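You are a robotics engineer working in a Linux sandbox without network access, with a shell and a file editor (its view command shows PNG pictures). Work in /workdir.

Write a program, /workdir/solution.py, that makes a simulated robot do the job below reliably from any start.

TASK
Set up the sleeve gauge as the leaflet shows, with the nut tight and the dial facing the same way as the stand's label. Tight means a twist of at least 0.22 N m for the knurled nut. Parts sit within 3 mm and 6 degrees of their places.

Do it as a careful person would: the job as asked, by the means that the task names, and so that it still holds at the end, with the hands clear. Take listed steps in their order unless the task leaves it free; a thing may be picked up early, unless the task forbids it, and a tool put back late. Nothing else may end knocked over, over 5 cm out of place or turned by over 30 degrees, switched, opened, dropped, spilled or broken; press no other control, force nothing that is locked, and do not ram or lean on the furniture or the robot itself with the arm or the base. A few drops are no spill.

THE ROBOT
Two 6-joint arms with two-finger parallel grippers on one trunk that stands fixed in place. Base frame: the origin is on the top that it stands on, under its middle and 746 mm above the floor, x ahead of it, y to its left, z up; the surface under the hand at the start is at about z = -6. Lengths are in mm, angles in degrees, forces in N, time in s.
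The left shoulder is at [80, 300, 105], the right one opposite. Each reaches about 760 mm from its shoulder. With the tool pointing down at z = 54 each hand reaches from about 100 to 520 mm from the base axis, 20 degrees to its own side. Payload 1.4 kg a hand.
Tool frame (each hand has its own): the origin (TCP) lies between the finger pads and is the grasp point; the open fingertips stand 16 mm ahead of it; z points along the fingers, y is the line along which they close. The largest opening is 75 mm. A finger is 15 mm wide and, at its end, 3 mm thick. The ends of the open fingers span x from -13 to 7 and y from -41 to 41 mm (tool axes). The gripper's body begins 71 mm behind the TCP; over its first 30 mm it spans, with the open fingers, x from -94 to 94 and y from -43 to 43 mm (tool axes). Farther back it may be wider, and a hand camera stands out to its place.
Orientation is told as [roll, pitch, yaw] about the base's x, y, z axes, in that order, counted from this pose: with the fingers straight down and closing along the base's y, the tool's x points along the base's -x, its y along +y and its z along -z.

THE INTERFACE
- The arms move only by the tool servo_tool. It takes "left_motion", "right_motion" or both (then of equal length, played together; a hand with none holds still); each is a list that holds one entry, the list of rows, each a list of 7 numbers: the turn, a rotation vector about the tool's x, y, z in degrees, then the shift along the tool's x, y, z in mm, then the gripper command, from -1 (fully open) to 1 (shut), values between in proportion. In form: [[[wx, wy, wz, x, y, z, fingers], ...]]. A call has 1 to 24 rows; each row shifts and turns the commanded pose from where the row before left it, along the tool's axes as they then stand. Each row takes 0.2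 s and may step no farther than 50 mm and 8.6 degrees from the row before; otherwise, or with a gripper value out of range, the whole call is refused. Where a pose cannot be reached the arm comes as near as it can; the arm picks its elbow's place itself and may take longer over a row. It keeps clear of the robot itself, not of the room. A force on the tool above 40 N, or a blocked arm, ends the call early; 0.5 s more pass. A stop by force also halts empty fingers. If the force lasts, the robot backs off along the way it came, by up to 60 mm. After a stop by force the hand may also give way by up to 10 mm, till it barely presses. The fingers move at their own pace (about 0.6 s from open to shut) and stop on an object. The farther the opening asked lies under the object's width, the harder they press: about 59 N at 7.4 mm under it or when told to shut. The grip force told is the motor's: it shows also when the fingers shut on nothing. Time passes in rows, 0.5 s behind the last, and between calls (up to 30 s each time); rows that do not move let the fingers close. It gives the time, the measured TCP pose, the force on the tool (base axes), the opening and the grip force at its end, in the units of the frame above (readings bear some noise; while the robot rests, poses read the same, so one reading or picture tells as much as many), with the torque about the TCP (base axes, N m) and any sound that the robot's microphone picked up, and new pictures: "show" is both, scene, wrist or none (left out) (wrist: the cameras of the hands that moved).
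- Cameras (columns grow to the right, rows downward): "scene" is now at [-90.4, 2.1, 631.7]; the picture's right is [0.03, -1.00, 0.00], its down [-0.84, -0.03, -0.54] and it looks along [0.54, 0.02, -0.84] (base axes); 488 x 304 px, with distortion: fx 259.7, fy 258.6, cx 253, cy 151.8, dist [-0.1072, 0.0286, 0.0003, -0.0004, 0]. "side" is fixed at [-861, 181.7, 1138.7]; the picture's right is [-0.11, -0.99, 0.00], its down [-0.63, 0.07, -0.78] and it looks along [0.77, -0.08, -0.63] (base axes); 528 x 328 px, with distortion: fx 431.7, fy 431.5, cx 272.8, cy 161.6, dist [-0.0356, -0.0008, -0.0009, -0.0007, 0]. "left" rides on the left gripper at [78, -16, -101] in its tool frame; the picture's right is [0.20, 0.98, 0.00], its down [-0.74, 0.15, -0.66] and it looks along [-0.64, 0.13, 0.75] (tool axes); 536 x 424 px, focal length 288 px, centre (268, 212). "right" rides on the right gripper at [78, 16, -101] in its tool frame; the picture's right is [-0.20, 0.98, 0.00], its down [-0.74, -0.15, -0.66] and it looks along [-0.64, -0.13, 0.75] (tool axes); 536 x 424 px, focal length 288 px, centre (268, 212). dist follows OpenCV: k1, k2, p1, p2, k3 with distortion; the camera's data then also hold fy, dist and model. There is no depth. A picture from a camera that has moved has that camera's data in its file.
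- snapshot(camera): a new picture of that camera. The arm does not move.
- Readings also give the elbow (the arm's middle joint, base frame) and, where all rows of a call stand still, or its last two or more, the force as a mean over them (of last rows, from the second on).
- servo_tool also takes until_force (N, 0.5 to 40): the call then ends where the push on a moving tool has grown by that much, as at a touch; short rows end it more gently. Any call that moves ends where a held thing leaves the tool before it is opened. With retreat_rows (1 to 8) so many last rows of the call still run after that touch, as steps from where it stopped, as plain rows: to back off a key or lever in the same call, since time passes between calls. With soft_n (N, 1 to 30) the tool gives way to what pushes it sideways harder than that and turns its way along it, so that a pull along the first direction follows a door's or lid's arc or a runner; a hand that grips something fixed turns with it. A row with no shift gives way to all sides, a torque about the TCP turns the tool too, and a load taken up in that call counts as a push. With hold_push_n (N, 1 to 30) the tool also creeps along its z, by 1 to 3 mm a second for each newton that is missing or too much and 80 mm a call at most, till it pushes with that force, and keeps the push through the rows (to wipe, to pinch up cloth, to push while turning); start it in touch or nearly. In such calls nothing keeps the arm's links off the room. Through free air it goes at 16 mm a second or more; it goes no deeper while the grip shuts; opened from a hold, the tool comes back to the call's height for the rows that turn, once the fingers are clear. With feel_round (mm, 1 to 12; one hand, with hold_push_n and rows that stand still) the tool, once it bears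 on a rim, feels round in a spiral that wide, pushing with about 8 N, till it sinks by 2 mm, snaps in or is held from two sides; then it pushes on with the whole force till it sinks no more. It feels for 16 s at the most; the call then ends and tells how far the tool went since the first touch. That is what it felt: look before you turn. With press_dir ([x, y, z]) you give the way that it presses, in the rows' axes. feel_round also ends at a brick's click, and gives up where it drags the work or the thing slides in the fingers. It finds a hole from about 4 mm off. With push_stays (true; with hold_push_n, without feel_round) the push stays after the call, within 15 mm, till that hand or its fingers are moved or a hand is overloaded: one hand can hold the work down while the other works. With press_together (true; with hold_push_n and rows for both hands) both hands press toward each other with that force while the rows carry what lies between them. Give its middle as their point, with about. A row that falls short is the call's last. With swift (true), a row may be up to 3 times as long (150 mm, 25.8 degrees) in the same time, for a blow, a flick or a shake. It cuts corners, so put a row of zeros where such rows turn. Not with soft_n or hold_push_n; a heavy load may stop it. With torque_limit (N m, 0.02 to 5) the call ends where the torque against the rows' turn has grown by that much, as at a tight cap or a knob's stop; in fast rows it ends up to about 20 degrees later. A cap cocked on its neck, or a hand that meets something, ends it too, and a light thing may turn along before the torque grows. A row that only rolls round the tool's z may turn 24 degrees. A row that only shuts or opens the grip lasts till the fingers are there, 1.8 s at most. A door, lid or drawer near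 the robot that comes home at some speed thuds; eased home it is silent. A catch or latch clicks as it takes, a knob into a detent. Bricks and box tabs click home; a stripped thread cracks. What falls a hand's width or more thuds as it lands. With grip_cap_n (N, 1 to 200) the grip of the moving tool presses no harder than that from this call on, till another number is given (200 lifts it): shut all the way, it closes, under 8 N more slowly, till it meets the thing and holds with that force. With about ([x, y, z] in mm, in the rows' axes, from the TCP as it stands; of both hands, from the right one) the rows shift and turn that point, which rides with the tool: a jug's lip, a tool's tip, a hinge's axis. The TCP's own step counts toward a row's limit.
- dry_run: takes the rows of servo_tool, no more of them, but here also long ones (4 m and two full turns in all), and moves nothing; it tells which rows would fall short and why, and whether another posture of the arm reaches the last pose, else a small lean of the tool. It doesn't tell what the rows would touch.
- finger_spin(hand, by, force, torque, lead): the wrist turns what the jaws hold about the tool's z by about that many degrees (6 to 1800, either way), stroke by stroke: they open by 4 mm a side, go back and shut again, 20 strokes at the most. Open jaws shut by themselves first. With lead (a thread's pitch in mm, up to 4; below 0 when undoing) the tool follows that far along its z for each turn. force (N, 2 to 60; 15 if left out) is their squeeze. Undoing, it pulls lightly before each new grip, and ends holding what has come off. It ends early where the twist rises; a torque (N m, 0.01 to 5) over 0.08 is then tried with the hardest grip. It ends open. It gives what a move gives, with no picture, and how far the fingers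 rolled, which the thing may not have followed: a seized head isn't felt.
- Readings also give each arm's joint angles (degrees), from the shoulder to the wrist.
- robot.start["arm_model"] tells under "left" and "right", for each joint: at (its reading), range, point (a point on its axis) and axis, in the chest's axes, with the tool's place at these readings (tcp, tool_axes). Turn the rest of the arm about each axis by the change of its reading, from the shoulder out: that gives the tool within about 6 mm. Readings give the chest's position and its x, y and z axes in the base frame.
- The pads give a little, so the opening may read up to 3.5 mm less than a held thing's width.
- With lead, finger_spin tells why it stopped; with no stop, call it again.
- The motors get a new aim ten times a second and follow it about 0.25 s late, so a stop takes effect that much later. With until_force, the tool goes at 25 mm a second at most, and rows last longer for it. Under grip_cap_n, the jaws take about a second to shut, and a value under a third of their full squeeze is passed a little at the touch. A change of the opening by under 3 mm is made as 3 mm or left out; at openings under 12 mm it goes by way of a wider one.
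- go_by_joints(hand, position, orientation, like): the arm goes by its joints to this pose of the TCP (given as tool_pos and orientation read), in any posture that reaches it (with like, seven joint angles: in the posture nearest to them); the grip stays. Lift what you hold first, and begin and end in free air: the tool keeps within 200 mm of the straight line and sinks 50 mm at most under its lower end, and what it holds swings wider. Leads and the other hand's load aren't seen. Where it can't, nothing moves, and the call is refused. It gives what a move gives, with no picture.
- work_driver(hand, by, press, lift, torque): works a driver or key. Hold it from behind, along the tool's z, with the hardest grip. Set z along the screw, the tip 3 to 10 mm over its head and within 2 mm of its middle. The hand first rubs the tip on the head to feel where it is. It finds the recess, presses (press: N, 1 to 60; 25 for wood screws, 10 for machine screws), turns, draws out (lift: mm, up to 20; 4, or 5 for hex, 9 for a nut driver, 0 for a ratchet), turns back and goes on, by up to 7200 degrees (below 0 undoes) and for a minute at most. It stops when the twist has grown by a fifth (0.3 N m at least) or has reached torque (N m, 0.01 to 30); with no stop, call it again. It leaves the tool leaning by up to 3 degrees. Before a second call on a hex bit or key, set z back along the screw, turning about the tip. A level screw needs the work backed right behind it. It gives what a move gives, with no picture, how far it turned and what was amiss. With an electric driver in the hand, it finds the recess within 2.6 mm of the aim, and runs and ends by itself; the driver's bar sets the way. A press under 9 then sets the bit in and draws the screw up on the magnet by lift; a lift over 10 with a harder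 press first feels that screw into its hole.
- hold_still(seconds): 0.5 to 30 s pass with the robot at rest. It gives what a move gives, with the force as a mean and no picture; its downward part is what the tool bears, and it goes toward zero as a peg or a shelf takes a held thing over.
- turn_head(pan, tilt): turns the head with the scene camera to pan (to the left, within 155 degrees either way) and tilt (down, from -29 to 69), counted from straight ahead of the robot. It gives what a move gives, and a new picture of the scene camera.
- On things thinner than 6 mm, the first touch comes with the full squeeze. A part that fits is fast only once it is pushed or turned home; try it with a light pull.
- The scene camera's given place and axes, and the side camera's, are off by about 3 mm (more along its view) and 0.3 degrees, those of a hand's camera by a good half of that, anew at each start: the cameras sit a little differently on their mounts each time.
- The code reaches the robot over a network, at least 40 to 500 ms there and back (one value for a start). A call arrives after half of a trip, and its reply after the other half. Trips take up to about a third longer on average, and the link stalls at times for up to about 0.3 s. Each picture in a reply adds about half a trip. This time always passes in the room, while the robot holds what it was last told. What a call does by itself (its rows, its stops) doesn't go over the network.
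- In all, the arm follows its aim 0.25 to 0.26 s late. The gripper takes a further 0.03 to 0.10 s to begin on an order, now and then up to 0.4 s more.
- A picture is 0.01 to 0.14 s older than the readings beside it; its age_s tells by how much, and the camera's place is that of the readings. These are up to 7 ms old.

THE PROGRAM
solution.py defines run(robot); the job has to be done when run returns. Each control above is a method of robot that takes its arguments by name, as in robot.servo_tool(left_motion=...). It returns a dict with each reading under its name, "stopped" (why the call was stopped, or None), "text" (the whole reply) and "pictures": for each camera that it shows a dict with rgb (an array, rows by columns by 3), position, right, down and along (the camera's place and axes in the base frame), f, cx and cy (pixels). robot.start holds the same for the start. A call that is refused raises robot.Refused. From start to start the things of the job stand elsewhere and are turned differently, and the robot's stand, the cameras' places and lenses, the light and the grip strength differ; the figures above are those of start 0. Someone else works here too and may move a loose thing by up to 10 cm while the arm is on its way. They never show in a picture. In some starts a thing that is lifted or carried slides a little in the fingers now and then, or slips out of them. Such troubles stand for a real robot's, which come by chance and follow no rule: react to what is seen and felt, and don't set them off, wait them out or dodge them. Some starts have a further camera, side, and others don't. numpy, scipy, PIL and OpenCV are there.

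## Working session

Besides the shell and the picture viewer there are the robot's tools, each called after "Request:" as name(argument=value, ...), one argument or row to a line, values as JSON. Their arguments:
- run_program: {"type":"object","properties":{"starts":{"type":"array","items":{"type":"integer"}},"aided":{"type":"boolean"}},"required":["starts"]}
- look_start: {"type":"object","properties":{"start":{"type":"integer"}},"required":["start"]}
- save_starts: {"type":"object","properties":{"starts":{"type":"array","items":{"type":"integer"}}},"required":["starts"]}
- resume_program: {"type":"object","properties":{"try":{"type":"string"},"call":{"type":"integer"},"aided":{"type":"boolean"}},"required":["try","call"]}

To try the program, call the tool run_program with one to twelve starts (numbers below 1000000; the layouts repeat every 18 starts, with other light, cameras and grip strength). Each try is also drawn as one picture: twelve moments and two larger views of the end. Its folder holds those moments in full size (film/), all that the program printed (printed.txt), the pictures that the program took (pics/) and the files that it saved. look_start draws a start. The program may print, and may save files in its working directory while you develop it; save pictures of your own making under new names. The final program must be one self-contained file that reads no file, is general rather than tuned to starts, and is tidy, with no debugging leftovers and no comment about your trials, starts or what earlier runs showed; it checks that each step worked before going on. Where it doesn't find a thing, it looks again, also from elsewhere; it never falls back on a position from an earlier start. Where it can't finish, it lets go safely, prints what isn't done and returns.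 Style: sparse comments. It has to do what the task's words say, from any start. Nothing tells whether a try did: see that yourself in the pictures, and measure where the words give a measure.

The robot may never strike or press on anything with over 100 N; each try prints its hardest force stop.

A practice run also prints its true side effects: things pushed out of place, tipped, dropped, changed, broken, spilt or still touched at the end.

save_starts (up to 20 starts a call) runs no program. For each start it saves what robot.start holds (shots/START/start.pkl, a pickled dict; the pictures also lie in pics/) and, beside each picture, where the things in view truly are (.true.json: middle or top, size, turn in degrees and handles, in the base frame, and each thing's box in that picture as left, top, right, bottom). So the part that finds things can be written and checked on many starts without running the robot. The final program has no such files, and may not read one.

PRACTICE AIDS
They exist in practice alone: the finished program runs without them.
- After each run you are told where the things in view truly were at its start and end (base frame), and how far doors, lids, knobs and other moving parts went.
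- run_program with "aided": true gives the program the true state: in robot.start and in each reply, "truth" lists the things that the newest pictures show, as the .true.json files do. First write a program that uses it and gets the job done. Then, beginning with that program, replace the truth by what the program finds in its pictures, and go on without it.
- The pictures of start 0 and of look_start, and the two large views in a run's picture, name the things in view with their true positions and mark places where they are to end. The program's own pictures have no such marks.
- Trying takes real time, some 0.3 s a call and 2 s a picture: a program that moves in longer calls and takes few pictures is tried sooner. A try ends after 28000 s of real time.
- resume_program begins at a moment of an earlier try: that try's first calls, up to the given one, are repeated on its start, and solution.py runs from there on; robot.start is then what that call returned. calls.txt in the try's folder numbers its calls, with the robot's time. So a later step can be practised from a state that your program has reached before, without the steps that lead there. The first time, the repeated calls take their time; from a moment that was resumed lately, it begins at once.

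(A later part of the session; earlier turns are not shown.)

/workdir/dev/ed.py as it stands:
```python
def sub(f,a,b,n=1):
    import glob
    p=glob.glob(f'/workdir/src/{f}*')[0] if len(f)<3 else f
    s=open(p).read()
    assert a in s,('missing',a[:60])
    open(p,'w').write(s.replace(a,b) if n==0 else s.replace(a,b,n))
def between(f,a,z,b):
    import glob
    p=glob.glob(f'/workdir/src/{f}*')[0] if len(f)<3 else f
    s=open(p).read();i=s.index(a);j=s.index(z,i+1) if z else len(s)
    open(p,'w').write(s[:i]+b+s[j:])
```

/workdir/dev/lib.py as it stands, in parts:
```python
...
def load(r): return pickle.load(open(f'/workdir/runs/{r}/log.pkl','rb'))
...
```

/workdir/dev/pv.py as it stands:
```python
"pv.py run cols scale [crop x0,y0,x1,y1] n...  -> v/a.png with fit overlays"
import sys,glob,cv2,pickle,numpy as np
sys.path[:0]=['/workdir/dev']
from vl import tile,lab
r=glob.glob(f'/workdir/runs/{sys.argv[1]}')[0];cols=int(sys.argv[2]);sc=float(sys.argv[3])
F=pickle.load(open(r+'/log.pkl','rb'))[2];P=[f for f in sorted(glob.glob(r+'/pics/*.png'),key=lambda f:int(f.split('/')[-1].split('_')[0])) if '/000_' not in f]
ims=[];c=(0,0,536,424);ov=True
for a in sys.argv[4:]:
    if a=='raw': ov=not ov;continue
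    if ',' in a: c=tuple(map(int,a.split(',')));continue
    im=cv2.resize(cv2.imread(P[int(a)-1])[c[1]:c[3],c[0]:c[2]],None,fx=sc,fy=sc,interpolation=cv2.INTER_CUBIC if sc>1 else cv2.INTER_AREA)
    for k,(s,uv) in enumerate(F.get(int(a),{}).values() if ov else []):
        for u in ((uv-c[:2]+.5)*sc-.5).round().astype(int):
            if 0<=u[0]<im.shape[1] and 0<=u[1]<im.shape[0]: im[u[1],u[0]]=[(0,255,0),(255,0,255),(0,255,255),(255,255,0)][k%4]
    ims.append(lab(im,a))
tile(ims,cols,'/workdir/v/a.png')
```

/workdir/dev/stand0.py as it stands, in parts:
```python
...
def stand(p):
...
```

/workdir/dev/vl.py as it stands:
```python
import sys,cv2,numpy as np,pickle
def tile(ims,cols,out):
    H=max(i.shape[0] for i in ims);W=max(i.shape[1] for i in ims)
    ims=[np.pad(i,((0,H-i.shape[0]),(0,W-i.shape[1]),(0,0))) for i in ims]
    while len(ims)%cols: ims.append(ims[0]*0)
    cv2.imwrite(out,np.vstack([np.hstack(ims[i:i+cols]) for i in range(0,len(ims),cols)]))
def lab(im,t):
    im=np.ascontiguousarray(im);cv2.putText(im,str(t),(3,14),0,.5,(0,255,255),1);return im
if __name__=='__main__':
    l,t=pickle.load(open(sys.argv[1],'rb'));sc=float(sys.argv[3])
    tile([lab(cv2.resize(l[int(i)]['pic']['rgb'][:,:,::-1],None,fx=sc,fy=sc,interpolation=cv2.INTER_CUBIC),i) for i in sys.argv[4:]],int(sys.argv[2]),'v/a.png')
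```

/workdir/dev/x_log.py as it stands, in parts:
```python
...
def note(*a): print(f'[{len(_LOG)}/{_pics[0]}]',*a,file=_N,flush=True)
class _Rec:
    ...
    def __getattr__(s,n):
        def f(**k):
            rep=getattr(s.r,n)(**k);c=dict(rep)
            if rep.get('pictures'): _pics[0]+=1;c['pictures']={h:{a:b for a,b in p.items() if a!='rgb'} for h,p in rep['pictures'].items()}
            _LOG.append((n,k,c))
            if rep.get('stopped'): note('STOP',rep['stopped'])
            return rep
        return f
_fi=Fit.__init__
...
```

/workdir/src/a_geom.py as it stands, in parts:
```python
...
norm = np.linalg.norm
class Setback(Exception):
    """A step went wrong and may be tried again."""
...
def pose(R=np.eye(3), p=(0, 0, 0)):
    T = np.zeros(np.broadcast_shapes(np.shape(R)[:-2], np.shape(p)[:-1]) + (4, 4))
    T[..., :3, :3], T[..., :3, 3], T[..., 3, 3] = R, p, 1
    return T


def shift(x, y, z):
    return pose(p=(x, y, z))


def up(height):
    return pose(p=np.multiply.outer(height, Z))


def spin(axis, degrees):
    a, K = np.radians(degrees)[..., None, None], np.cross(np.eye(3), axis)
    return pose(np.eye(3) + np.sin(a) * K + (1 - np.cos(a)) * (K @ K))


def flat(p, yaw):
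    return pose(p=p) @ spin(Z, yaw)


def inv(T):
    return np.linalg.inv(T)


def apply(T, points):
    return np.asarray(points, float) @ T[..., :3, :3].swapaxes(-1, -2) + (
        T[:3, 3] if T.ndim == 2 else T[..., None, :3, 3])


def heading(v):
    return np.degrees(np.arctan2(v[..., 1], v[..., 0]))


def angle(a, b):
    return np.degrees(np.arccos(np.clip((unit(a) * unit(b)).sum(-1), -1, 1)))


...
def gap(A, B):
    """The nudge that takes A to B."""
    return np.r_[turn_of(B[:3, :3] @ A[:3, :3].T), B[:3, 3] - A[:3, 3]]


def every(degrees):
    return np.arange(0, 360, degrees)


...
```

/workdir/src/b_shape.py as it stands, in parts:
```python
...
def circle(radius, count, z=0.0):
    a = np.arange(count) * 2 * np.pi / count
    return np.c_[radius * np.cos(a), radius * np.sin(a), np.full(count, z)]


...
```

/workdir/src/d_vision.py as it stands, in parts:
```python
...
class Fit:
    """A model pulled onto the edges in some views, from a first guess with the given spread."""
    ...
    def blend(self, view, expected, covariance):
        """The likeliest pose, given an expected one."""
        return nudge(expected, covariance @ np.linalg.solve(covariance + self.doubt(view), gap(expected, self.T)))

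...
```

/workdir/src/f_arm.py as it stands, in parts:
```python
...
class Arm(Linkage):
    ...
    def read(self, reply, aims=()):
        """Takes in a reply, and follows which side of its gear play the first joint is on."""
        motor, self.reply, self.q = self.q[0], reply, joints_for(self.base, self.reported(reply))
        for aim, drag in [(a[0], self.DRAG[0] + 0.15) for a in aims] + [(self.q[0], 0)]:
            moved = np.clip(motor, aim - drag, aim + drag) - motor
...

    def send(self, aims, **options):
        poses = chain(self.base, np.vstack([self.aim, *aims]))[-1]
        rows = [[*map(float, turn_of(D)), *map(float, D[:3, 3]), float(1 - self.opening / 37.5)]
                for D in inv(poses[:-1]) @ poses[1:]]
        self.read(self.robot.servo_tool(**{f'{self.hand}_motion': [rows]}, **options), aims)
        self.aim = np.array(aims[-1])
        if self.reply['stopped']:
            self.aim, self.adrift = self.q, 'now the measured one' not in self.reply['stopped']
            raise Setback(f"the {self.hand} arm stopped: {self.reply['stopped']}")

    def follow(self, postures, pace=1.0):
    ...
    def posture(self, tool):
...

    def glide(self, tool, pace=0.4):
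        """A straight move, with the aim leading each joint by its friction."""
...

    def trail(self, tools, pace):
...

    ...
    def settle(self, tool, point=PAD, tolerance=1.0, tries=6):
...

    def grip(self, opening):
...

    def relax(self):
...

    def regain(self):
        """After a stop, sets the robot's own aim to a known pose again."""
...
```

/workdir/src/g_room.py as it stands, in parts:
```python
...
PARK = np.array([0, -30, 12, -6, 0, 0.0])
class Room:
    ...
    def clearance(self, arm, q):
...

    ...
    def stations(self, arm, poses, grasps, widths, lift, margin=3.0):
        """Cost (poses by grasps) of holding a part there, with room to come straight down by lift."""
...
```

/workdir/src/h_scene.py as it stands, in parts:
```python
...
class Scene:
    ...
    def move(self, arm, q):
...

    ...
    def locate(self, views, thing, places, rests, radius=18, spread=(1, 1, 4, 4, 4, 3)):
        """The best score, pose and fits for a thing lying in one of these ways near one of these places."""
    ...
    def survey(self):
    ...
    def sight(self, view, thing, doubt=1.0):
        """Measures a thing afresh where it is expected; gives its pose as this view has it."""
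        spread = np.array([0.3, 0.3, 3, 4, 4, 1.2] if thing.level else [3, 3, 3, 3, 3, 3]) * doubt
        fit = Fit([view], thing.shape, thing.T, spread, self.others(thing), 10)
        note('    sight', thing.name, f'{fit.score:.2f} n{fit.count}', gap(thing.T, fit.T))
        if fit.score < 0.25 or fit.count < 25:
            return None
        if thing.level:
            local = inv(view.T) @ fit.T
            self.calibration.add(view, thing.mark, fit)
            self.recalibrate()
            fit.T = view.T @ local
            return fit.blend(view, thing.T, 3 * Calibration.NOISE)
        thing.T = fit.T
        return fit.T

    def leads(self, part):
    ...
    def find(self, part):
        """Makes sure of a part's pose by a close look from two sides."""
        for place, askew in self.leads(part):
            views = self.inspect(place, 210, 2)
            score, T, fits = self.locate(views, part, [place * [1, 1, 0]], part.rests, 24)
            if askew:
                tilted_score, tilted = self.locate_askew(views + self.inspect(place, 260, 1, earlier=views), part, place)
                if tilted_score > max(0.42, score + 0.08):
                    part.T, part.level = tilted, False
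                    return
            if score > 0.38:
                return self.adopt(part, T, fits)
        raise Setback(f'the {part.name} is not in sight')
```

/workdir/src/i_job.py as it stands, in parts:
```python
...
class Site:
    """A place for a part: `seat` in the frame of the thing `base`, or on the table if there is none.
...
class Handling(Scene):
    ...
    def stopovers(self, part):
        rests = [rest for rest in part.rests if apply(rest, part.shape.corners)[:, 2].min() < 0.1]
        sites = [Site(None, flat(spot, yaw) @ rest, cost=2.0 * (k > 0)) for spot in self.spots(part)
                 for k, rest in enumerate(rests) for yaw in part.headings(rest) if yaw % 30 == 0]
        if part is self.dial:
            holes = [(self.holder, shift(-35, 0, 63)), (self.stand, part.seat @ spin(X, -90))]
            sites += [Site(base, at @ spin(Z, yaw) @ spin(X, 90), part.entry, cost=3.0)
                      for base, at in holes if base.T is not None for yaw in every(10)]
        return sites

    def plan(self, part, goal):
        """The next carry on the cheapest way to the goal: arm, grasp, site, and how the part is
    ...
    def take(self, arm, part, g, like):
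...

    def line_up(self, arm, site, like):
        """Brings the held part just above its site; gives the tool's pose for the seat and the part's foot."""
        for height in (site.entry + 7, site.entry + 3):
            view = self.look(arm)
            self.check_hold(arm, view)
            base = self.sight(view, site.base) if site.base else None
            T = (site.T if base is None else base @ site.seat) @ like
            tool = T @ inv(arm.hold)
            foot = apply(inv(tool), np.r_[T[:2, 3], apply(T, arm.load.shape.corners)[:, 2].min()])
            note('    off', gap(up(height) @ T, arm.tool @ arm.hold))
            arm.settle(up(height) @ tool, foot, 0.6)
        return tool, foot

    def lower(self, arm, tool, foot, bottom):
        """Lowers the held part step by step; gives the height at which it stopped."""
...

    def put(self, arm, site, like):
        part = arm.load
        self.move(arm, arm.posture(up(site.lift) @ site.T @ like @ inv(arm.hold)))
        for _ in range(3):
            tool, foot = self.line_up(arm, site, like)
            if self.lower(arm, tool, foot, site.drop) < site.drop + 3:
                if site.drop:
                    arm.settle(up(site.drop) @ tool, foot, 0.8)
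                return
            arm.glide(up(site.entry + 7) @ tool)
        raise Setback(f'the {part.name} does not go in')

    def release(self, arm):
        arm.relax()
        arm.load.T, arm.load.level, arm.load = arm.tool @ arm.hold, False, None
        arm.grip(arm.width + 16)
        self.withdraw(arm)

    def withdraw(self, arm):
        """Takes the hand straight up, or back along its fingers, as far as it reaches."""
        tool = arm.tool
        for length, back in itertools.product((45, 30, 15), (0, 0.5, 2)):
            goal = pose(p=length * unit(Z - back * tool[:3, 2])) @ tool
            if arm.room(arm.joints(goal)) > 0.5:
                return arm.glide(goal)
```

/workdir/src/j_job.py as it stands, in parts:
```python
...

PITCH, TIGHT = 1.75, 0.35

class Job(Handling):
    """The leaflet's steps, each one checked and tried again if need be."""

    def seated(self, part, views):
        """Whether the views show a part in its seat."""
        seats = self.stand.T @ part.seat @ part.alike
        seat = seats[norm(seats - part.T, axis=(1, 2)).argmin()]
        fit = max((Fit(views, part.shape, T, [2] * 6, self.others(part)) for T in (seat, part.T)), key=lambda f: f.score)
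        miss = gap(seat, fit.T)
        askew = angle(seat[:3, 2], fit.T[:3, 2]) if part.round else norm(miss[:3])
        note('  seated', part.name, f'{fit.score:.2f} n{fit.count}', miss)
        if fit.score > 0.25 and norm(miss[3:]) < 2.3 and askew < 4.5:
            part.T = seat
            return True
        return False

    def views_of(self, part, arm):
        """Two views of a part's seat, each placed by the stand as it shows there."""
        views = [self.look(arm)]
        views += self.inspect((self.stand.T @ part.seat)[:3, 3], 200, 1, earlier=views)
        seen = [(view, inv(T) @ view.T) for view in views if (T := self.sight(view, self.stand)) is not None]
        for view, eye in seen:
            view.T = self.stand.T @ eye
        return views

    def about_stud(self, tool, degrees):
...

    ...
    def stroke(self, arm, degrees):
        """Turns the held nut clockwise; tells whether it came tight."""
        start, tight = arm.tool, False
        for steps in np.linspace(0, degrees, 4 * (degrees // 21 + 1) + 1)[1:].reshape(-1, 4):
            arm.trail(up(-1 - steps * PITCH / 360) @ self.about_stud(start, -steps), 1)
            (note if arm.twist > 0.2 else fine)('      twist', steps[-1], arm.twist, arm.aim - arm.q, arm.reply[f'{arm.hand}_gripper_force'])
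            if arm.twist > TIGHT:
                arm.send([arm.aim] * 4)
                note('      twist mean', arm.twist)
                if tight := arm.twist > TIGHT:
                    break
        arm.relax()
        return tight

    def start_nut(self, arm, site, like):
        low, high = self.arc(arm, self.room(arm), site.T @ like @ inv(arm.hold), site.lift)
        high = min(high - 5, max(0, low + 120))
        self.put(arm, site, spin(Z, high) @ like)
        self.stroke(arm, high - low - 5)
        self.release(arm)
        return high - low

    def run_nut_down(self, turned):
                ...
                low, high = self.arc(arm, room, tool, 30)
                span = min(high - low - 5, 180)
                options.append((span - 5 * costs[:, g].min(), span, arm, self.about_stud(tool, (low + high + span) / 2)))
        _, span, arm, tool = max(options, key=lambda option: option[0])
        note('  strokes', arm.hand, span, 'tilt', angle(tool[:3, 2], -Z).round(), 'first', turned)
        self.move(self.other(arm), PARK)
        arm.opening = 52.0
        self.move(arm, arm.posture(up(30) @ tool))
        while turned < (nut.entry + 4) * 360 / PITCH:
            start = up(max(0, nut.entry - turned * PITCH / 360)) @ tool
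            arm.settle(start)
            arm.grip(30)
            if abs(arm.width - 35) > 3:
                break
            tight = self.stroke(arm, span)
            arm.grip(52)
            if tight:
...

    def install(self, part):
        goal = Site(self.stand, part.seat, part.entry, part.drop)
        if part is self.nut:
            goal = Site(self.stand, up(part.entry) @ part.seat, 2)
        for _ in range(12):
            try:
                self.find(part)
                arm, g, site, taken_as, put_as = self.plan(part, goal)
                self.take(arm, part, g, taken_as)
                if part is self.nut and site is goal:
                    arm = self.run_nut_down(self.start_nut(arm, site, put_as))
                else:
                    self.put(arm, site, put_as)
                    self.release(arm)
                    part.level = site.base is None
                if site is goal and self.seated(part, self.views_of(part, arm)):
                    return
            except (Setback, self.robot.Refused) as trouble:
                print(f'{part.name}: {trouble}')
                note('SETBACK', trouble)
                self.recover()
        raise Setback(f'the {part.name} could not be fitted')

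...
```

```bash
cd /workdir; for s in 1 0; do dev/n 017_start$s | sed '/== dial/,$d' | grep -E "plan|seated|SET|STOP|twist|strokes|tight|SLID";dev/n 017_start$s | sed -n '/== dial/,$p' | head -30; done
```

```text
[55/22] plan vee block left grasp 9 site 1 cost 4.6 pick 0.1 put 0.4
[89/28] seated vee block 0.60 n539 [-0.8 0.3 -0.2 0.2 -0.5 0.1]
[93/30] plan sleeve left grasp 11 site 1 cost 4.9 pick 0.3 put 0.6
[128/36] seated sleeve 0.48 n311 [5.2 0.9 0 -0.8 -0.5 0.]
[133/38] plan spacer left grasp 6 site 1 cost 5.1 pick 0.2 put 0.9
[176/44] seated spacer 0.64 n231 [-0.4 -0.5 -0.3 -0.1 0.1 -0.8]
[180/46] plan gauge arm right grasp 8 site 4 cost 10.5 pick 0.6 put 0.6
[219/52] plan gauge arm right grasp 27 site 1 cost 5.3 pick 0.7 put 0.5
[257/58] seated gauge arm 0.76 n507 [1 -5 0.1 0.1 -0.2 -0.2]
[264/61] plan gauge arm left grasp 6 site 1 cost 5.2 pick 0.7 put 0.5
[306/67] seated gauge arm 0.72 n478 [0.4 1.4 0.3 -0.2 -0.8 0.3]
[310/69] plan washer right grasp 6 site 1 cost 5.2 pick 0.3 put 0.9
[348/75] seated washer 0.64 n179 [-5.2 0.1 0.2 0.4 0.3 1.2]
[355/78] plan washer left grasp 7 site 1 cost 5.9 pick 1.2 put 0.7
[366/81] hold washer 0.47 n88 [0.1 -0.5 0 0 -0.4 -0.6] SLID 0.55 [0.3 -6.9 0 -0.8 -0.2 0.7]
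[393/84] seated washer 0.70 n170 [2.3 -1.3 0 0.6 -0.8 1.1]
[398/86] plan nut left grasp 26 site 1 cost 4.6 pick 0.4 put 0.2
[429/90] strokes left 180 tilt 12.0 first 120
[586/90] twist 80.0 0.3 [-0.4 0 0.3 -0.5 -0.7 -2.1] 31.6
[587/90] twist 100.0 0.44 [-0.3 0.6 -0.2 0.5 -1.1 -3.6] 35.8
[588/90] twist mean 0.4
[590/90] tight after 1740
[595/92] seated nut 0.53 n229 [1.3 3.5 -2.5 -0.5 0.2 0.1]
[595/92] == dial
[600/94] plan dial left grasp 36 site 5 cost 15.1 pick 1.1 put 0.6
[602/95] sight dial 0.60 n287 [0.1 -0.1 0.6 -0.5 -0.8 0.6]
[604/96] sight dial 0.58 n311 [0.2 -0.1 0.3 -0.2 -0.5 0.3]
[610/96] grasp miss [-0.3 -0.5 0 0.1 -0.2 0.5] tilt 7.0
[611/96] width 53.0
[614/97] hold dial 0.54 n244 [-0.2 -0.1 0.4 0.5 0 -0.2]
[614/97] off [1 1.3 -0.4 -2.7 1.1 12.8]
[621/98] hold dial 0.49 n246 [-0.1 -0.1 0 0.2 0 -0.3]
[621/98] off [0.4 -0.5 -0.2 -1.8 0 1.2]
[636/100] plan dial left grasp 30 site 1 cost 9.4 pick 2.6 put 2.8
[638/101] sight dial 0.48 n282 [0.1 -0.6 2.2 -1.4 0.9 -1.1]
[640/102] sight dial 0.41 n258 [0 -0.9 2.6 -0.7 1.1 -1.]
[644/102] grasp miss [0.3 -0.2 0.1 0.5 0.2 -0.8] tilt 43.0
[645/102] width 53.0
[649/103] hold dial 0.49 n201 [-0.7 0.1 -0.4 -0.3 -0.2 -0.1]
[649/103] sight stand 0.74 n224 [0.1 0.1 0.1 0.4 -0.6 0.2]
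[649/103] off [-0.3 1.5 0.3 -3.4 4.6 -3.5]
[656/104] hold dial 0.53 n202 [-0.4 0 -0.2 -0.2 0.1 0.1]
[656/104] sight stand 0.71 n218 [0.1 0.1 -0.1 -0.1 -0.6 0.3]
[656/104] off [-0.5 0 -0.3 -0.7 0.3 1.7]
[672/106] sight stand 0.72 n239 [0.2 0.2 0 -0.2 0.6 -0.]
[672/106] sight stand 0.67 n398 [0 -0.1 0.3 1 1.1 -1.5]
[672/106] seated dial 0.42 n390 [2.2 1.2 -0.1 -0.5 -0.8 -0.6]
[674/106] cpu 94
[54/22] plan vee block left grasp 6 site 1 cost 4.8 pick 0.3 put 0.6
[86/28] seated vee block 0.58 n544 [-0.5 0.6 -0.3 -0.3 0.4 0.5]
[91/30] plan sleeve left grasp 11 site 1 cost 4.8 pick 0.2 put 0.6
[130/36] seated sleeve 0.52 n318 [-9.2 -2.2 -0.1 -0.2 0.5 0.2]
[135/38] plan spacer left grasp 6 site 1 cost 5.0 pick 0.2 put 0.8
[177/44] seated spacer 0.60 n233 [0 -0.7 -4.6 -0.4 0 -0.6]
[182/46] plan gauge arm right grasp 28 site 1 cost 5.8 pick 0.9 put 0.8
[221/52] seated gauge arm 0.70 n487 [0.3 1 0.2 -0.3 -0.4 0.1]
[226/54] plan washer right grasp 5 site 1 cost 5.6 pick 0.5 put 1.1
[261/60] seated washer 0.74 n173 [-4.7 -0.5 0.1 -0.3 0.6 1.9]
[268/63] plan washer left grasp 28 site 1 cost 6.1 pick 1.2 put 0.9
[278/65] SETBACK the fingers did not close on the washer
[288/68] plan washer left grasp 27 site 1 cost 5.7 pick 0.9 put 0.8
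[301/71] hold washer 0.48 n90 [0.2 -1.1 0 1.8 -0.4 -0.3] SLID 0.54 [0.8 -1.5 -0.1 3.4 -0.7 -2.6]
[330/74] seated washer 0.67 n182 [2.8 0.8 0.1 0.3 -0.7 1.]
[335/76] plan nut left grasp 6 site 1 cost 4.7 pick 0.5 put 0.2
[368/80] strokes left 180 tilt 6.0 first 120
[534/80] twist 80.0 0.3 [-0.2 1.3 -1.1 0.5 -1 -2.9] 34.9
[535/80] twist 100.0 0.36 [-0.2 1.2 -1 0.7 -1 -3.1] 33.5
[536/80] twist mean 0.33
[537/80] twist 120.0 0.52 [-0.1 -0.2 0 1.7 -1 -4.2] 34.6
[538/80] twist mean 0.5
[540/80] tight after 1740
[545/82] seated nut 0.57 n258 [-1.6 -1.9 0.3 0 -0.2 -0.9]
[545/82] == dial
[551/84] plan dial right grasp 30 site 265 cost 17.5 pick 2.6 put 2.8
[553/85] sight dial 0.51 n276 [-0.1 -0.6 -1.4 4 -2.1 1.7]
[555/86] sight dial 0.48 n269 [-0.1 -0.7 1.6 2.4 -1.9 -0.4]
[560/86] grasp miss [-0.5 -0.3 -0.2 0.5 0.3 0.1] tilt 43.0
[561/86] width 53.0
[565/87] hold dial 0.51 n203 [-1 -0.1 -0.4 -0.5 -0.4 1.]
[565/87] sight stand 0.71 n316 [0.6 -0.1 0.2 -1.1 1.3 1.1]
[565/87] off [-0.1 1.2 -0.5 -0.5 0.2 5.3]
[572/88] hold dial 0.52 n206 [-0.5 -0.2 -0.3 -0.6 -0.1 1.1]
[572/88] sight stand 0.71 n320 [0.7 -0.1 0.2 -1.1 1.3 1.5]
[572/88] off [-0.9 0.6 -0.2 0.4 -0.4 1.1]
[598/91] askew dial [303.5 115.6 120.3] [-1 0 0.] 0.3642757773428906 (np.float64(0.5232299720679858), np.float64(0.5232299720679858))
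[598/91] plan dial left grasp 199 site 1 cost 5.9 pick 1.1 put 0.8
[601/92] sight dial 0.41 n234 [-0.8 -2 -0.3 -0.5 11.6 11.2]
[603/93] sight dial 0.43 n228 [-9.1 -0.5 0.5 0.9 -1.2 -0.2]
[609/93] grasp miss [0.6 -0.4 0.8 -0.6 -0.2 0.6] tilt 34.0
[610/93] width 17.5
[613/94] hold dial 0.46 n163 [0.5 1.9 0 2.1 -0.9 0.7] SLID 0.58 [0.2 7 1 -3.6 -0.7 11.9]
[613/94] sight stand 0.73 n175 [0 0.1 0 0 -0.7 0.3]
[613/94] off [7 1.4 -0.9 -6.1 -7.7 -3.1]
[620/95] hold dial 0.55 n174 [0 0.4 0.2 -0.1 -0.1 -0.1]
[620/95] sight stand 0.75 n165 [0 0.2 -0.1 -0.2 -0.6 0.5]
[620/95] off [1.4 0.7 0.3 -3.2 2 -2.3]
[644/97] sight stand 0.76 n136 [0 0.1 0.1 -0.1 0 0.3]
[644/97] sight stand 0.76 n236 [-0.1 0 0.3 1.4 2.6 2.]
[644/97] seated dial 0.50 n417 [-2.6 0.2 0.6 0.2 -0.4 0.3]
[645/97] cpu 86
```

```bash
cd /workdir && cp solution.py dev/sol_v1.py; python dev/pv.py 017_start0 4 1.3 120,40,400,270 59 60 85 87 92 93 96 97; cp v/a.png v/b.png; python dev/pv.py 017_start1 4 1.3 120,40,400,270 57 58 74 75 91 92 102 104
```

```text
(no output)
```

View /workdir/v/b.png

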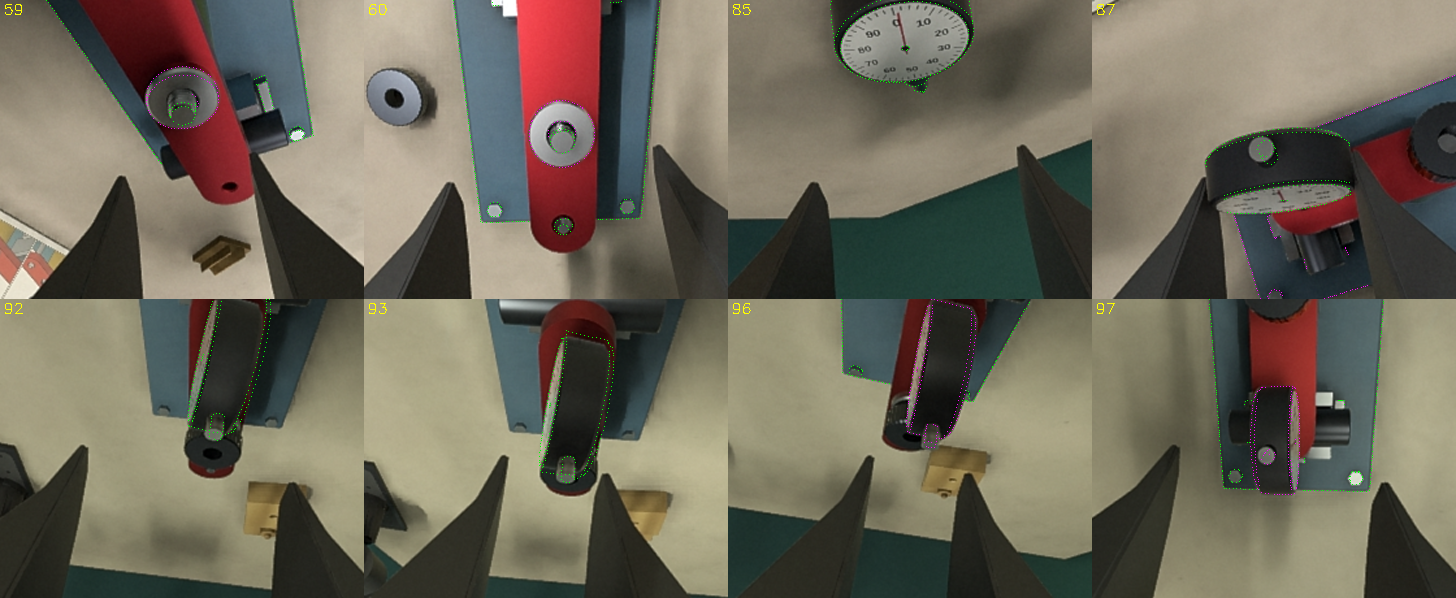

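View /workdir/v/a.png

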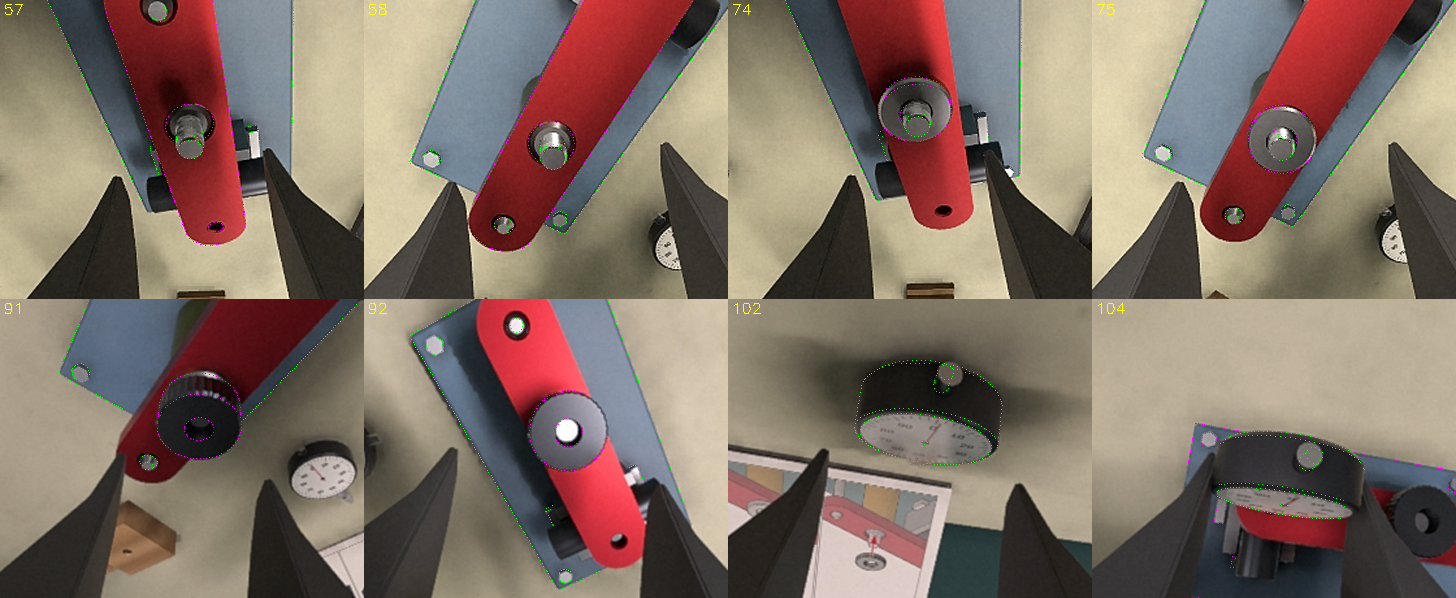

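```bash
cd /workdir && PYTHONPATH=dev python - <<'E'
from ed import *
sub('h',"""        spread = np.array([0.3, 0.3, 3, 4, 4, 1.2] if thing.level else [3, 3, 3, 3, 3, 3]) * doubt
        fit = Fit([view], thing.shape, thing.T, spread, self.others(thing), 10)
""","""        spread = np.array([0.3, 0.3, 2, 3, 3, 1.2]) * doubt
        fit = max((Fit([view], thing.shape, thing.T, spread * scale, self.others(thing), reach)
                   for scale, reach in ((0.4, 5), (1, 12))), key=lambda f: f.score)
""")
sub('h',"""        thing.T = fit.T
        return fit.T
""","""        return fit.blend(view, thing.T, np.eye(6))
""")
sub('h',"""            score, T, fits = self.locate(views, part, [place * [1, 1, 0]], part.rests, 24)
""","""            rests = part.rests
            if part.T is not None and part.level:
                rests = [shift(*-part.T[:2, 3], 0) @ part.T] + rests
            score, T, fits = self.locate(views, part, [place * [1, 1, 0]], rests, 24)
""")
between('i',"    def put(self","    def withdraw","""    def put(self, arm, site, like):
        self.move(arm, arm.posture(up(site.lift) @ site.T @ like @ inv(arm.hold)))
        for aside in [np.zeros(3)] * 2 + list(circle(1.3, 5)):
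            tool, foot = self.line_up(arm, site, like, aside)
            left = self.lower(arm, tool, foot, site.drop)
            note('  lowered', arm.load.name, f'{left - site.drop:.1f}', apply(arm.tool, foot) - apply(tool, foot), 'tilt', angle(arm.tool[:3, 2], -Z).round())
            if left < site.drop + 3:
                if site.drop:
                    arm.settle(up(site.drop) @ tool, foot, 0.8)
                return
            note('  BLOCKED')
            arm.glide(up(max(4, site.entry + 7 - left)) @ arm.tool)
        raise Setback(f'the {arm.load.name} does not go in')

    def release(self, arm, T):
        arm.relax()
        arm.load.T, arm.load.level, arm.load = T, True, None
        arm.grip(arm.width + 16)
        self.withdraw(arm)

    def set_aside(self, arm):
        \"\"\"Puts down what the hand holds, wherever that is easiest.\"\"\"
        part, room, options = arm.load, self.room(arm), []
        for site in self.stopovers(part):
            costs = room.stations(arm, site.T @ part.alike, inv(arm.hold)[None], np.array([arm.width]), site.lift, 1)
            options.append((costs.min() + 10 * site.cost, site, part.alike[costs.argmin()]))
        cost, site, like = min(options, key=lambda option: option[0], default=(np.inf, None, None))
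        if not np.isfinite(cost):
            raise Setback(f'there is no place to put the {part.name} down')
        self.put(arm, site, like)
        self.release(arm, site.T @ like)

    def recover(self):
        \"\"\"After a setback, gets the hands empty and out in the open.\"\"\"
        for arm in self.arms:
            arm.regain()
            if arm.load:
                arm.grip(0)
                if arm.width < 4:
                    arm.load.T, arm.load.level, arm.load = arm.tool @ arm.hold, False, None
            if arm.load:
                self.withdraw(arm)
                self.set_aside(arm)
            elif self.room(arm).clearance(arm, arm.q[None])[0] < 12:
                arm.relax()
                arm.grip(arm.opening if arm.opening > arm.width - 2 else arm.width + 16)
                self.withdraw(arm)

""")
sub('i',"def line_up(self, arm, site, like):","def line_up(self, arm, site, like, aside):")
sub('i',"T = (site.T if base is None else base @ site.seat) @ like","T = pose(p=aside) @ (site.T if base is None else base @ site.seat) @ like")
sub('i',"for height in (site.entry + 7, site.entry + 3):","for height in (site.entry + 7, site.entry + 3)[:1 + bool(site.base)]:")
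sub('i',"foot, 0.6)","foot, 0.6 if site.base else 1.5)")
sub('i',"""            holes = [(self.holder, shift(-35, 0, 63)), (self.stand, part.seat @ spin(X, -90))]
            sites += [Site(base, at @ spin(Z, yaw) @ spin(X, 90), part.entry, cost=3.0)
                      for base, at in holes if base.T is not None for yaw in every(10)]
""","""            holes = [(self.holder, (-35, 0, 63), 5.0), (self.stand, part.seat[:3, 3], 3.0)]
            sites += [Site(base, flat(at, yaw) @ spin(X, 90), part.entry, cost=cost)
                      for base, at, cost in holes if base.T is not None for yaw in every(10)]
""")
between('j',"    def seated","    def views_of",'''    def seated(self, part, views):
        """Whether the views show a part in its seat, rather than somewhere near it."""
        seat, others = self.stand.T @ part.seat, self.others(part)
        fit = Fit(views, part.shape, seat, [0.02, 0.02, 2, 2, 2, 0.1], others)
        rival = max((Fit(views, part.shape, up(h) @ seat, [3] * 6, others, 12) for h in (0, 6)), key=lambda f: f.score)
        miss = gap(seat, (rival if rival.score > fit.score + 0.12 else fit).T)
        note('  seated', part.name, f'{fit.score:.2f} n{fit.count}', gap(seat, fit.T)[2:], f'{rival.score:.2f}', gap(seat, rival.T))
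        if part.round:
            miss[:3] = np.cross(miss[:3], seat[:3, 2])
        part.level = fit.score > 0.25 and norm(miss[3:]) < 2.3 and norm(miss[:3] / [8, 8, 4]) < 1
        part.T = fit.T if part.level else rival.T
        return part.level

''')
sub('j',"PITCH, TIGHT = 1.75, 0.35","PITCH, TIGHT = 1.75, 0.3")
between('j',"        start, tight = arm.tool","    def start_nut","""        start, effort = arm.tool, 0.0
        for steps in np.linspace(0, degrees, 4 * (degrees // 21 + 1) + 1)[1:].reshape(-1, 4):
            arm.trail(up(-1 - steps * PITCH / 360) @ self.about_stud(start, -steps), 1)
            if arm.twist > TIGHT:
                arm.send([arm.aim] * 4)
            (note if arm.twist > 0.2 else fine)('      twist', steps[-1], arm.twist, arm.aim - arm.q, arm.reply[f'{arm.hand}_gripper_force'])
            effort = effort + arm.twist - TIGHT if arm.twist > TIGHT else 0.0
            if effort > 0.25:
                break
        arm.relax()
        return effort > 0.08

""")
sub('j',"""        self.release(arm)
        return high - low""","""        self.release(arm, site.T)
        return high - low""")
between('j',"        while turned < (nut","    def install","""        tight = 0
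        while turned < (nut.entry + 6) * 360 / PITCH:
            start = up(max(0, nut.entry - turned * PITCH / 360)) @ tool
            arm.settle(start)
            arm.grip(28)
            if abs(arm.width - 35) > 3:
                break
            tight = tight + 1 if self.stroke(arm, span) else 0
            arm.grip(52)
            if tight == 2:
                note('  tight after', turned)
                nut.T = seat
                self.withdraw(arm)
                return arm
            back = (heading(start[:3, 1]) - heading(arm.tool[:3, 1]) + 30) % 360 - 30
            arm.trail(self.about_stud(start, np.linspace(-back, 0, 30)), 1)
            turned += back
        raise Setback('the nut does not come tight')

""")
between('j',"    def install",None,'''    def attempt(self, part):
        """One carry of a part toward its seat; tells whether it is seated after that."""
        goal = Site(self.stand, part.seat, part.entry, part.drop)
        if part is self.nut:
            goal = Site(self.stand, up(part.entry) @ part.seat, 2)
        self.find(part)
        offset = (part.T - goal.T)[:3, 3]
        if part is self.nut and norm(offset[:2]) < 3 and angle(part.T[:3, 2], Z) < 12:
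            arm = self.run_nut_down(-offset[2] * 360 / PITCH)
            return self.seated(part, self.views_of(part, arm))
        arm, g, site, taken_as, put_as = self.plan(part, goal)
        self.take(arm, part, g, taken_as)
        if part is self.nut and site is goal:
            arm = self.run_nut_down(self.start_nut(arm, site, put_as))
        else:
            self.put(arm, site, put_as)
            self.release(arm, site.T)
        return site is goal and self.seated(part, self.views_of(part, arm))

    def install(self, part):
        if part is self.dial:
            views = self.views_of(part, min(self.arms, key=lambda arm: np.allclose(arm.aim, PARK)))
            if self.seated(self.beam, views):
                part.seat[:2, 3] = apply(inv(self.stand.T) @ self.beam.T, X * -75)[:2]
                note('  hole', part.seat[:2, 3])
        troubled = False
        for _ in range(12):
            try:
                if troubled:
                    self.recover()
                troubled = False
                if self.attempt(part):
                    return
            except (Setback, self.robot.Refused) as trouble:
                print(f'{part.name}: {trouble}'[:90])
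                note('SETBACK', trouble)
                troubled = True
        raise Setback(f'the {part.name} could not be fitted')


def run(robot):
    job = Job(robot)
    job.survey()
    for part in job.parts:
        note('==', part.name)
        job.install(part)
    for arm in job.arms:
        job.move(arm, PARK)
''')
sub('j',"range(12):\n            try","range(7):\n            try")
sub('f',"""            raise Setback(f"the {self.hand} arm stopped: {self.reply['stopped']}")
""","""            raise Setback(f"the {self.hand} arm {self.reply['stopped']}")
""")
sub('/workdir/dev/x_log.py',"            return rep\n","            if 'short' in rep.get('text',''): note('SHORT',[l for l in rep['text'].split('\\n') if 'short' in l])\n            return rep\n")
E
cat > dev/j.py <<'E'
"summary of runs: j.py 018"
import sys,glob,re
for r in sorted(glob.glob(f'/workdir/runs/{sys.argv[1]}*'),key=lambda r:int(r.split('start')[-1])):
    try: L=open(r+'/notes.txt').read().split('\n')
    except Exception: print(r,'no notes');continue
    o=[]
    for l in L:
        w=l.split()
        if len(w)<2: continue
        if w[1]=='==': o.append(' |'+w[2][:3]+':')
        elif w[1]=='plan': o.append(('L' if ' left ' in l else 'R')+('' if 'site 1 ' in l else 's'))
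        elif w[1]=='BLOCKED': o.append('b')
        elif w[1]=='SETBACK': o.append('!'+w[0].split('/')[1][:-1]+'!')
        elif w[1]=='SHORT': o.append('?')
        elif w[1]=='askew': o.append('a')
        elif w[1]=='strokes': o.append(f'({w[3]},t{w[5]})')
        elif w[1]=='cpu': o.append(' '+w[0]+' cpu'+w[2])
        elif 'SLID' in l: o.append('~')
        elif 'Traceback' in l: o.append(' CRASH')
    print(r.split('_')[-1][5:],''.join(o))
E
dev/b
```

```text
(no output)
```

Request:
run_program(
  starts=[2,3,8,11,13,14],
  aided=true,
)

```text
start 2: the program ran to its end; ended at 1103 s after 603 calls; force stops 0; side effects: none; picture: runs/018_start2/film.png
truly, at the start (base frame, mm): vee block middle [275.0, 216.0, 11.0], turned 164.0 degrees; test sleeve middle [373.0, 306.0, 25.0], turned -113.0 degrees; brass spacer middle [188.0, 154.0, 24.0], turned 86.0 degrees; gauge arm middle [259.0, -311.0, 2.0], turned -35.0 degrees; thick washer middle [446.0, -147.0, 21.0], turned -55.0 degrees; dial gauge middle [109.0, 84.0, 5.0], turned 123.0 degrees; knurled nut middle [392.0, 120.0, 5.0], turned 49.0 degrees; sleeve rest middle [373.0, 306.0, 7.0], turned -113.0 degrees; dial holder middle [423.0, -114.0, 11.0], turned -55.0 degrees; leaflet middle [642.0, 121.0, 129.0], turned -73.0 degrees
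truly, at the end (base frame, mm): vee block middle [271.0, 80.0, 33.0], turned 103.0 degrees; test sleeve middle [271.0, 80.0, 51.0], turned -77.0 degrees; brass spacer middle [288.0, 7.0, 46.0], turned 40.0 degrees; gauge arm middle [285.0, 19.0, 79.0], turned -76.0 degrees; thick washer middle [289.0, 6.0, 88.0], turned -30.0 degrees; dial gauge middle [270.0, 80.0, 109.0], turned -76.0 degrees; knurled nut middle [289.0, 7.0, 100.0], turned 23.0 degrees; sleeve rest middle [373.0, 306.0, 7.0], turned -113.0 degrees; dial holder middle [423.0, -114.0, 11.0], turned -55.0 degrees

start 3: the program ran to its end; ended at 1729 s after 835 calls; force stops 0; side effects: none; picture: runs/018_start3/film.png
truly, at the start (base frame, mm): vee block middle [533.0, 299.0, 8.0], turned -2.0 degrees; test sleeve middle [346.0, 218.0, 21.0], turned -136.0 degrees; brass spacer middle [467.0, -49.0, 20.0], turned 49.0 degrees; gauge arm middle [229.0, -332.0, -1.0], turned 17.0 degrees; thick washer middle [375.0, -241.0, 18.0], turned -108.0 degrees; dial gauge middle [427.0, 69.0, 2.0], turned -148.0 degrees; knurled nut middle [179.0, 127.0, 2.0], turned -15.0 degrees; sleeve rest middle [346.0, 218.0, 4.0], turned -136.0 degrees; dial holder middle [387.0, -203.0, 8.0], turned -108.0 degrees; leaflet middle [619.0, -142.0, 125.0], turned -109.0 degrees
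truly, at the end (base frame, mm): brass spacer middle [287.0, -33.0, 42.0], turned 101.0 degrees; gauge arm middle [289.0, -20.0, 76.0], turned -102.0 degrees; thick washer middle [287.0, -33.0, 85.0], turned -93.0 degrees; dial gauge middle [427.0, 69.0, 2.0], turned -148.0 degrees; knurled nut middle [132.0, -2.0, 11.0], turned 151.0 degrees; dial holder middle [386.0, -203.0, 8.0], turned -108.0 degrees; sleeve rest middle [346.0, 219.0, 4.0], turned -137.0 degrees; leaflet middle [619.0, -142.0, 125.0], turned -109.0 degrees
nut: the nut does not go in
nut: the right arm stopped in row 21 (right hand): the arm was blocked (hand on something 
nut: the nut does not come tight
nut: the fingers did not close on the nut
nut: the nut does not come tight
nut: the nut cannot be taken where it lies
c(robot))
         ~~~~~~~~~~~~~~~~~~~~~~~~~~~~~~~~~^^^^^^^^^^^^^
  File "solution.py", line 1638, in run
    job.install(part)
    ~~~~~~~~~~~^^^^^^
  File "solution.py", line 1630, in install
    raise Setback(f'the {part.name} could not be fitted')
<run_path>.Setback: the nut could not be fitted

start 8: the program ran to its end; ended at 812 s after 508 calls; force stops 1, the hardest at 40 N; side effects: gauge arm is still touched; picture: runs/018_start8/film.png
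truly, at the start (base frame, mm): vee block middle [123.0, 172.0, 11.0], turned 137.0 degrees; test sleeve middle [197.0, 337.0, 25.0], turned -112.0 degrees; brass spacer middle [322.0, 205.0, 23.0], turned 82.0 degrees; gauge arm middle [188.0, -125.0, 2.0], turned -62.0 degrees; thick washer middle [475.0, -200.0, 21.0], turned -60.0 degrees; dial gauge middle [289.0, -193.0, 5.0], turned -123.0 degrees; knurled nut middle [167.0, 6.0, 5.0], turned 68.0 degrees; dial holder middle [455.0, -166.0, 11.0], turned -60.0 degrees; sleeve rest middle [197.0, 337.0, 7.0], turned -112.0 degrees; leaflet middle [600.0, 135.0, 128.0], turned -68.0 degrees
truly, at the end (base frame, mm): vee block middle [287.0, 101.0, 33.0], turned -77.0 degrees; test sleeve middle [288.0, 101.0, 50.0], turned -77.0 degrees; brass spacer middle [304.0, 29.0, 45.0], turned 76.0 degrees; gauge arm middle [108.0, 79.0, 169.0], turned -23.0 degrees; thick washer middle [475.0, -200.0, 21.0], turned -60.0 degrees; dial gauge middle [289.0, -193.0, 5.0], turned -124.0 degrees; knurled nut middle [167.0, 6.0, 5.0], turned 68.0 degrees; dial holder middle [455.0, -166.0, 11.0], turned -60.0 degrees; sleeve rest middle [202.0, 369.0, 7.0], turned -104.0 degrees
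sleeve: the fingers did not close on the sleeve
sleeve: the left arm stopped in row 16 (left hand): the force on the tool passed its limit
gauge arm: the gauge arm does not go in
gauge arm: there is no place to put the gauge arm down
gauge arm: there is no place to put the gauge arm down
gauge arm: there is no place to put the gauge arm down
gauge arm: there is no place to put the gauge arm down
gauge arm: there is no place to put the gauge arm down
gauge arm: there is no place to put the gauge arm down
t))
         ~~~~~~~~~~~~~~~~~~~~~~~~~~~~~~~~~^^^^^^^^^^^^^
  File "solution.py", line 1638, in run
    job.install(part)
    ~~~~~~~~~~~^^^^^^
  File "solution.py", line 1630, in install
    raise Setback(f'the {part.name} could not be fitted')
<run_path>.Setback: the gauge arm could not be fitted

start 11: the program ran to its end; ended at 1267 s after 853 calls; force stops 0; side effects: gauge block is still touched; picture: runs/018_start11/film.png
truly, at the start (base frame, mm): vee block middle [465.0, 389.0, 6.0], turned 173.0 degrees; test sleeve middle [565.0, 328.0, 20.0], turned -179.0 degrees; brass spacer middle [636.0, 161.0, 19.0], turned -14.0 degrees; gauge arm middle [233.0, 115.0, -3.0], turned 145.0 degrees; thick washer middle [230.0, -54.0, 16.0], turned -150.0 degrees; dial gauge middle [571.0, 63.0, 0.0], turned -53.0 degrees; knurled nut middle [462.0, 19.0, 0.0], turned 137.0 degrees; dial holder middle [264.0, -34.0, 6.0], turned -150.0 degrees; leaflet middle [669.0, -91.0, 124.0], turned -149.0 degrees; sleeve rest middle [565.0, 328.0, 2.0], turned -179.0 degrees
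truly, at the end (base frame, mm): vee block middle [498.0, 195.0, 37.0], turned 30.0 degrees; test sleeve middle [565.0, 328.0, 20.0], turned -179.0 degrees; brass spacer middle [636.0, 161.0, 19.0], turned -14.0 degrees; gauge arm middle [233.0, 115.0, -3.0], turned 145.0 degrees; thick washer middle [230.0, -54.0, 16.0], turned -150.0 degrees; dial gauge middle [571.0, 63.0, 0.0], turned -53.0 degrees; knurled nut middle [462.0, 19.0, 0.0], turned 137.0 degrees; sleeve rest middle [565.0, 328.0, 2.0], turned -179.0 degrees; dial holder middle [264.0, -34.0, 6.0], turned -150.0 degrees; leaflet middle [669.0, -91.0, 124.0], turned -149.0 degrees
vee block: the vee block does not go in
vee block: the vee block does not go in
vee block: the left arm stopped in row 7 (left hand): the held thing left the tool; the co
vee block: the vee block does not go in
vee block: the left arm stopped in row 4 (left hand): the held thing left the tool; the co
vee block: the vee block does not go in
t))
         ~~~~~~~~~~~~~~~~~~~~~~~~~~~~~~~~~^^^^^^^^^^^^^
  File "solution.py", line 1638, in run
    job.install(part)
    ~~~~~~~~~~~^^^^^^
  File "solution.py", line 1630, in install
    raise Setback(f'the {part.name} could not be fitted')
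<run_path>.Setback: the vee block could not be fitted

start 13: the program ran to its end; ended at 586 s after 301 calls; force stops 0; side effects: none; picture: runs/018_start13/film.png
truly, at the start (base frame, mm): vee block middle [290.0, 181.0, 10.0], turned -156.0 degrees; test sleeve middle [246.0, 312.0, 24.0], turned -109.0 degrees; brass spacer middle [371.0, 36.0, 23.0], turned 19.0 degrees; gauge arm middle [34.0, -144.0, 1.0], turned -149.0 degrees; thick washer middle [402.0, -257.0, 20.0], turned -52.0 degrees; dial gauge middle [181.0, -50.0, 17.0], turned 64.0 degrees; knurled nut middle [421.0, -19.0, 4.0], turned -22.0 degrees; dial holder middle [377.0, -225.0, 10.0], turned -52.0 degrees; sleeve rest middle [246.0, 312.0, 6.0], turned -109.0 degrees; leaflet middle [610.0, 7.0, 128.0], turned -97.0 degrees
truly, at the end (base frame, mm): vee block middle [261.0, 39.0, 32.0], turned -81.0 degrees; test sleeve middle [262.0, 39.0, 50.0], turned -81.0 degrees; brass spacer middle [272.0, -35.0, 45.0], turned -16.0 degrees; gauge arm middle [34.0, -144.0, 1.0], turned -149.0 degrees; thick washer middle [402.0, -257.0, 20.0], turned -52.0 degrees; dial gauge middle [181.0, -50.0, 17.0], turned 64.0 degrees; knurled nut middle [421.0, -19.0, 4.0], turned -22.0 degrees; sleeve rest middle [246.0, 312.0, 6.0], turned -109.0 degrees; dial holder middle [377.0, -225.0, 10.0], turned -52.0 degrees
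gauge arm: the fingers did not close on the gauge arm
gauge arm: the fingers did not close on the gauge arm
gauge arm: the gauge arm has been moved
gauge arm: the fingers did not close on the gauge arm
gauge arm: the fingers did not close on the gauge arm
gauge arm: the fingers did not close on the gauge arm
gauge arm: the fingers did not close on the gauge arm
t))
         ~~~~~~~~~~~~~~~~~~~~~~~~~~~~~~~~~^^^^^^^^^^^^^
  File "solution.py", line 1638, in run
    job.install(part)
    ~~~~~~~~~~~^^^^^^
  File "solution.py", line 1630, in install
    raise Setback(f'the {part.name} could not be fitted')
<run_path>.Setback: the gauge arm could not be fitted

start 14: the program ran to its end; ended at 1090 s after 603 calls; force stops 0; side effects: none; picture: runs/018_start14/film.png
truly, at the start (base frame, mm): vee block middle [202.0, -180.0, 15.0], turned -15.0 degrees; test sleeve middle [545.0, 90.0, 29.0], turned -75.0 degrees; brass spacer middle [287.0, 39.0, 27.0], turned -87.0 degrees; gauge arm middle [254.0, -422.0, 6.0], turned -14.0 degrees; thick washer middle [469.0, -391.0, 25.0], turned -74.0 degrees; dial gauge middle [98.0, -163.0, 9.0], turned -142.0 degrees; knurled nut middle [419.0, -204.0, 9.0], turned -74.0 degrees; sleeve rest middle [545.0, 90.0, 11.0], turned -75.0 degrees; dial holder middle [458.0, -353.0, 15.0], turned -74.0 degrees
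truly, at the end (base frame, mm): vee block middle [324.0, -111.0, 37.0], turned -101.0 degrees; test sleeve middle [324.0, -111.0, 54.0], turned -101.0 degrees; brass spacer middle [310.0, -184.0, 49.0], turned -85.0 degrees; gauge arm middle [312.0, -172.0, 83.0], turned -101.0 degrees; thick washer middle [310.0, -184.0, 92.0], turned 36.0 degrees; dial gauge middle [78.0, -168.0, 9.0], turned -122.0 degrees; knurled nut middle [310.0, -184.0, 104.0], turned -126.0 degrees; dial holder middle [458.0, -353.0, 15.0], turned -74.0 degrees
dial: the fingers did not close on the dial
dial: the dial has been moved
dial: the fingers did not close on the dial
dial: the fingers did not close on the dial
dial: the right arm cannot reach there
dial: there is no clear way for the right arm
dial: the fingers did not close on the dial
(robot))
         ~~~~~~~~~~~~~~~~~~~~~~~~~~~~~~~~~^^^^^^^^^^^^^
  File "solution.py", line 1638, in run
    job.install(part)
    ~~~~~~~~~~~^^^^^^
  File "solution.py", line 1630, in install
    raise Setback(f'the {part.name} could not be fitted')
<run_path>.Setback: the dial could not be fitted
```

```bash
cd /workdir; python dev/j.py 018
```

```text
2  |vee:L |sle:L |spa:L |gau:R |was:R~aL~ |nut:L(180,t6.0) |dia:RsL [603/92] cpu55
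3  |vee:L |sle:L~ |spa:R |gau:RsR |was:R~ |nut:R??~bbbbbbb!83!?????b????????????????????b????????????????????b???????????????!87!R(180,t12.0)!94!R!102!R(180,t6.0)!108!a!133!aLs~ CRASH [835/139] cpu75
8  |vee:L?? |sle:??L????!32!?!33!L~aLaL |spa:L |gau:?Lbbbbbbb!89!!89!!89!!89!!89!!89!!89! CRASH [508/89] cpu60
11  |vee:Lbbbbbbb!42!LaLbbbbbbb!74!L?!79!aL???bb?bbbbb!98!?bbbbb!104!aLbbbbbbb!123! CRASH [853/123] cpu134
13  |vee:L |sle:L |spa:L |gau:R???!48!??R????!52!?R?!55!???R??!59!R!63!R!67!R!71! CRASH [301/71] cpu40
14  |vee:R |sle:L |spa:R |gau:R |was:R |nut:R(180,t12.0) |dia:Ls???!74!???Rs??!77!??Ls?????!81!???Rs??????!85!????Rs??!88!??!89!????????????Ls??????!93! CRASH [603/93] cpu60
```

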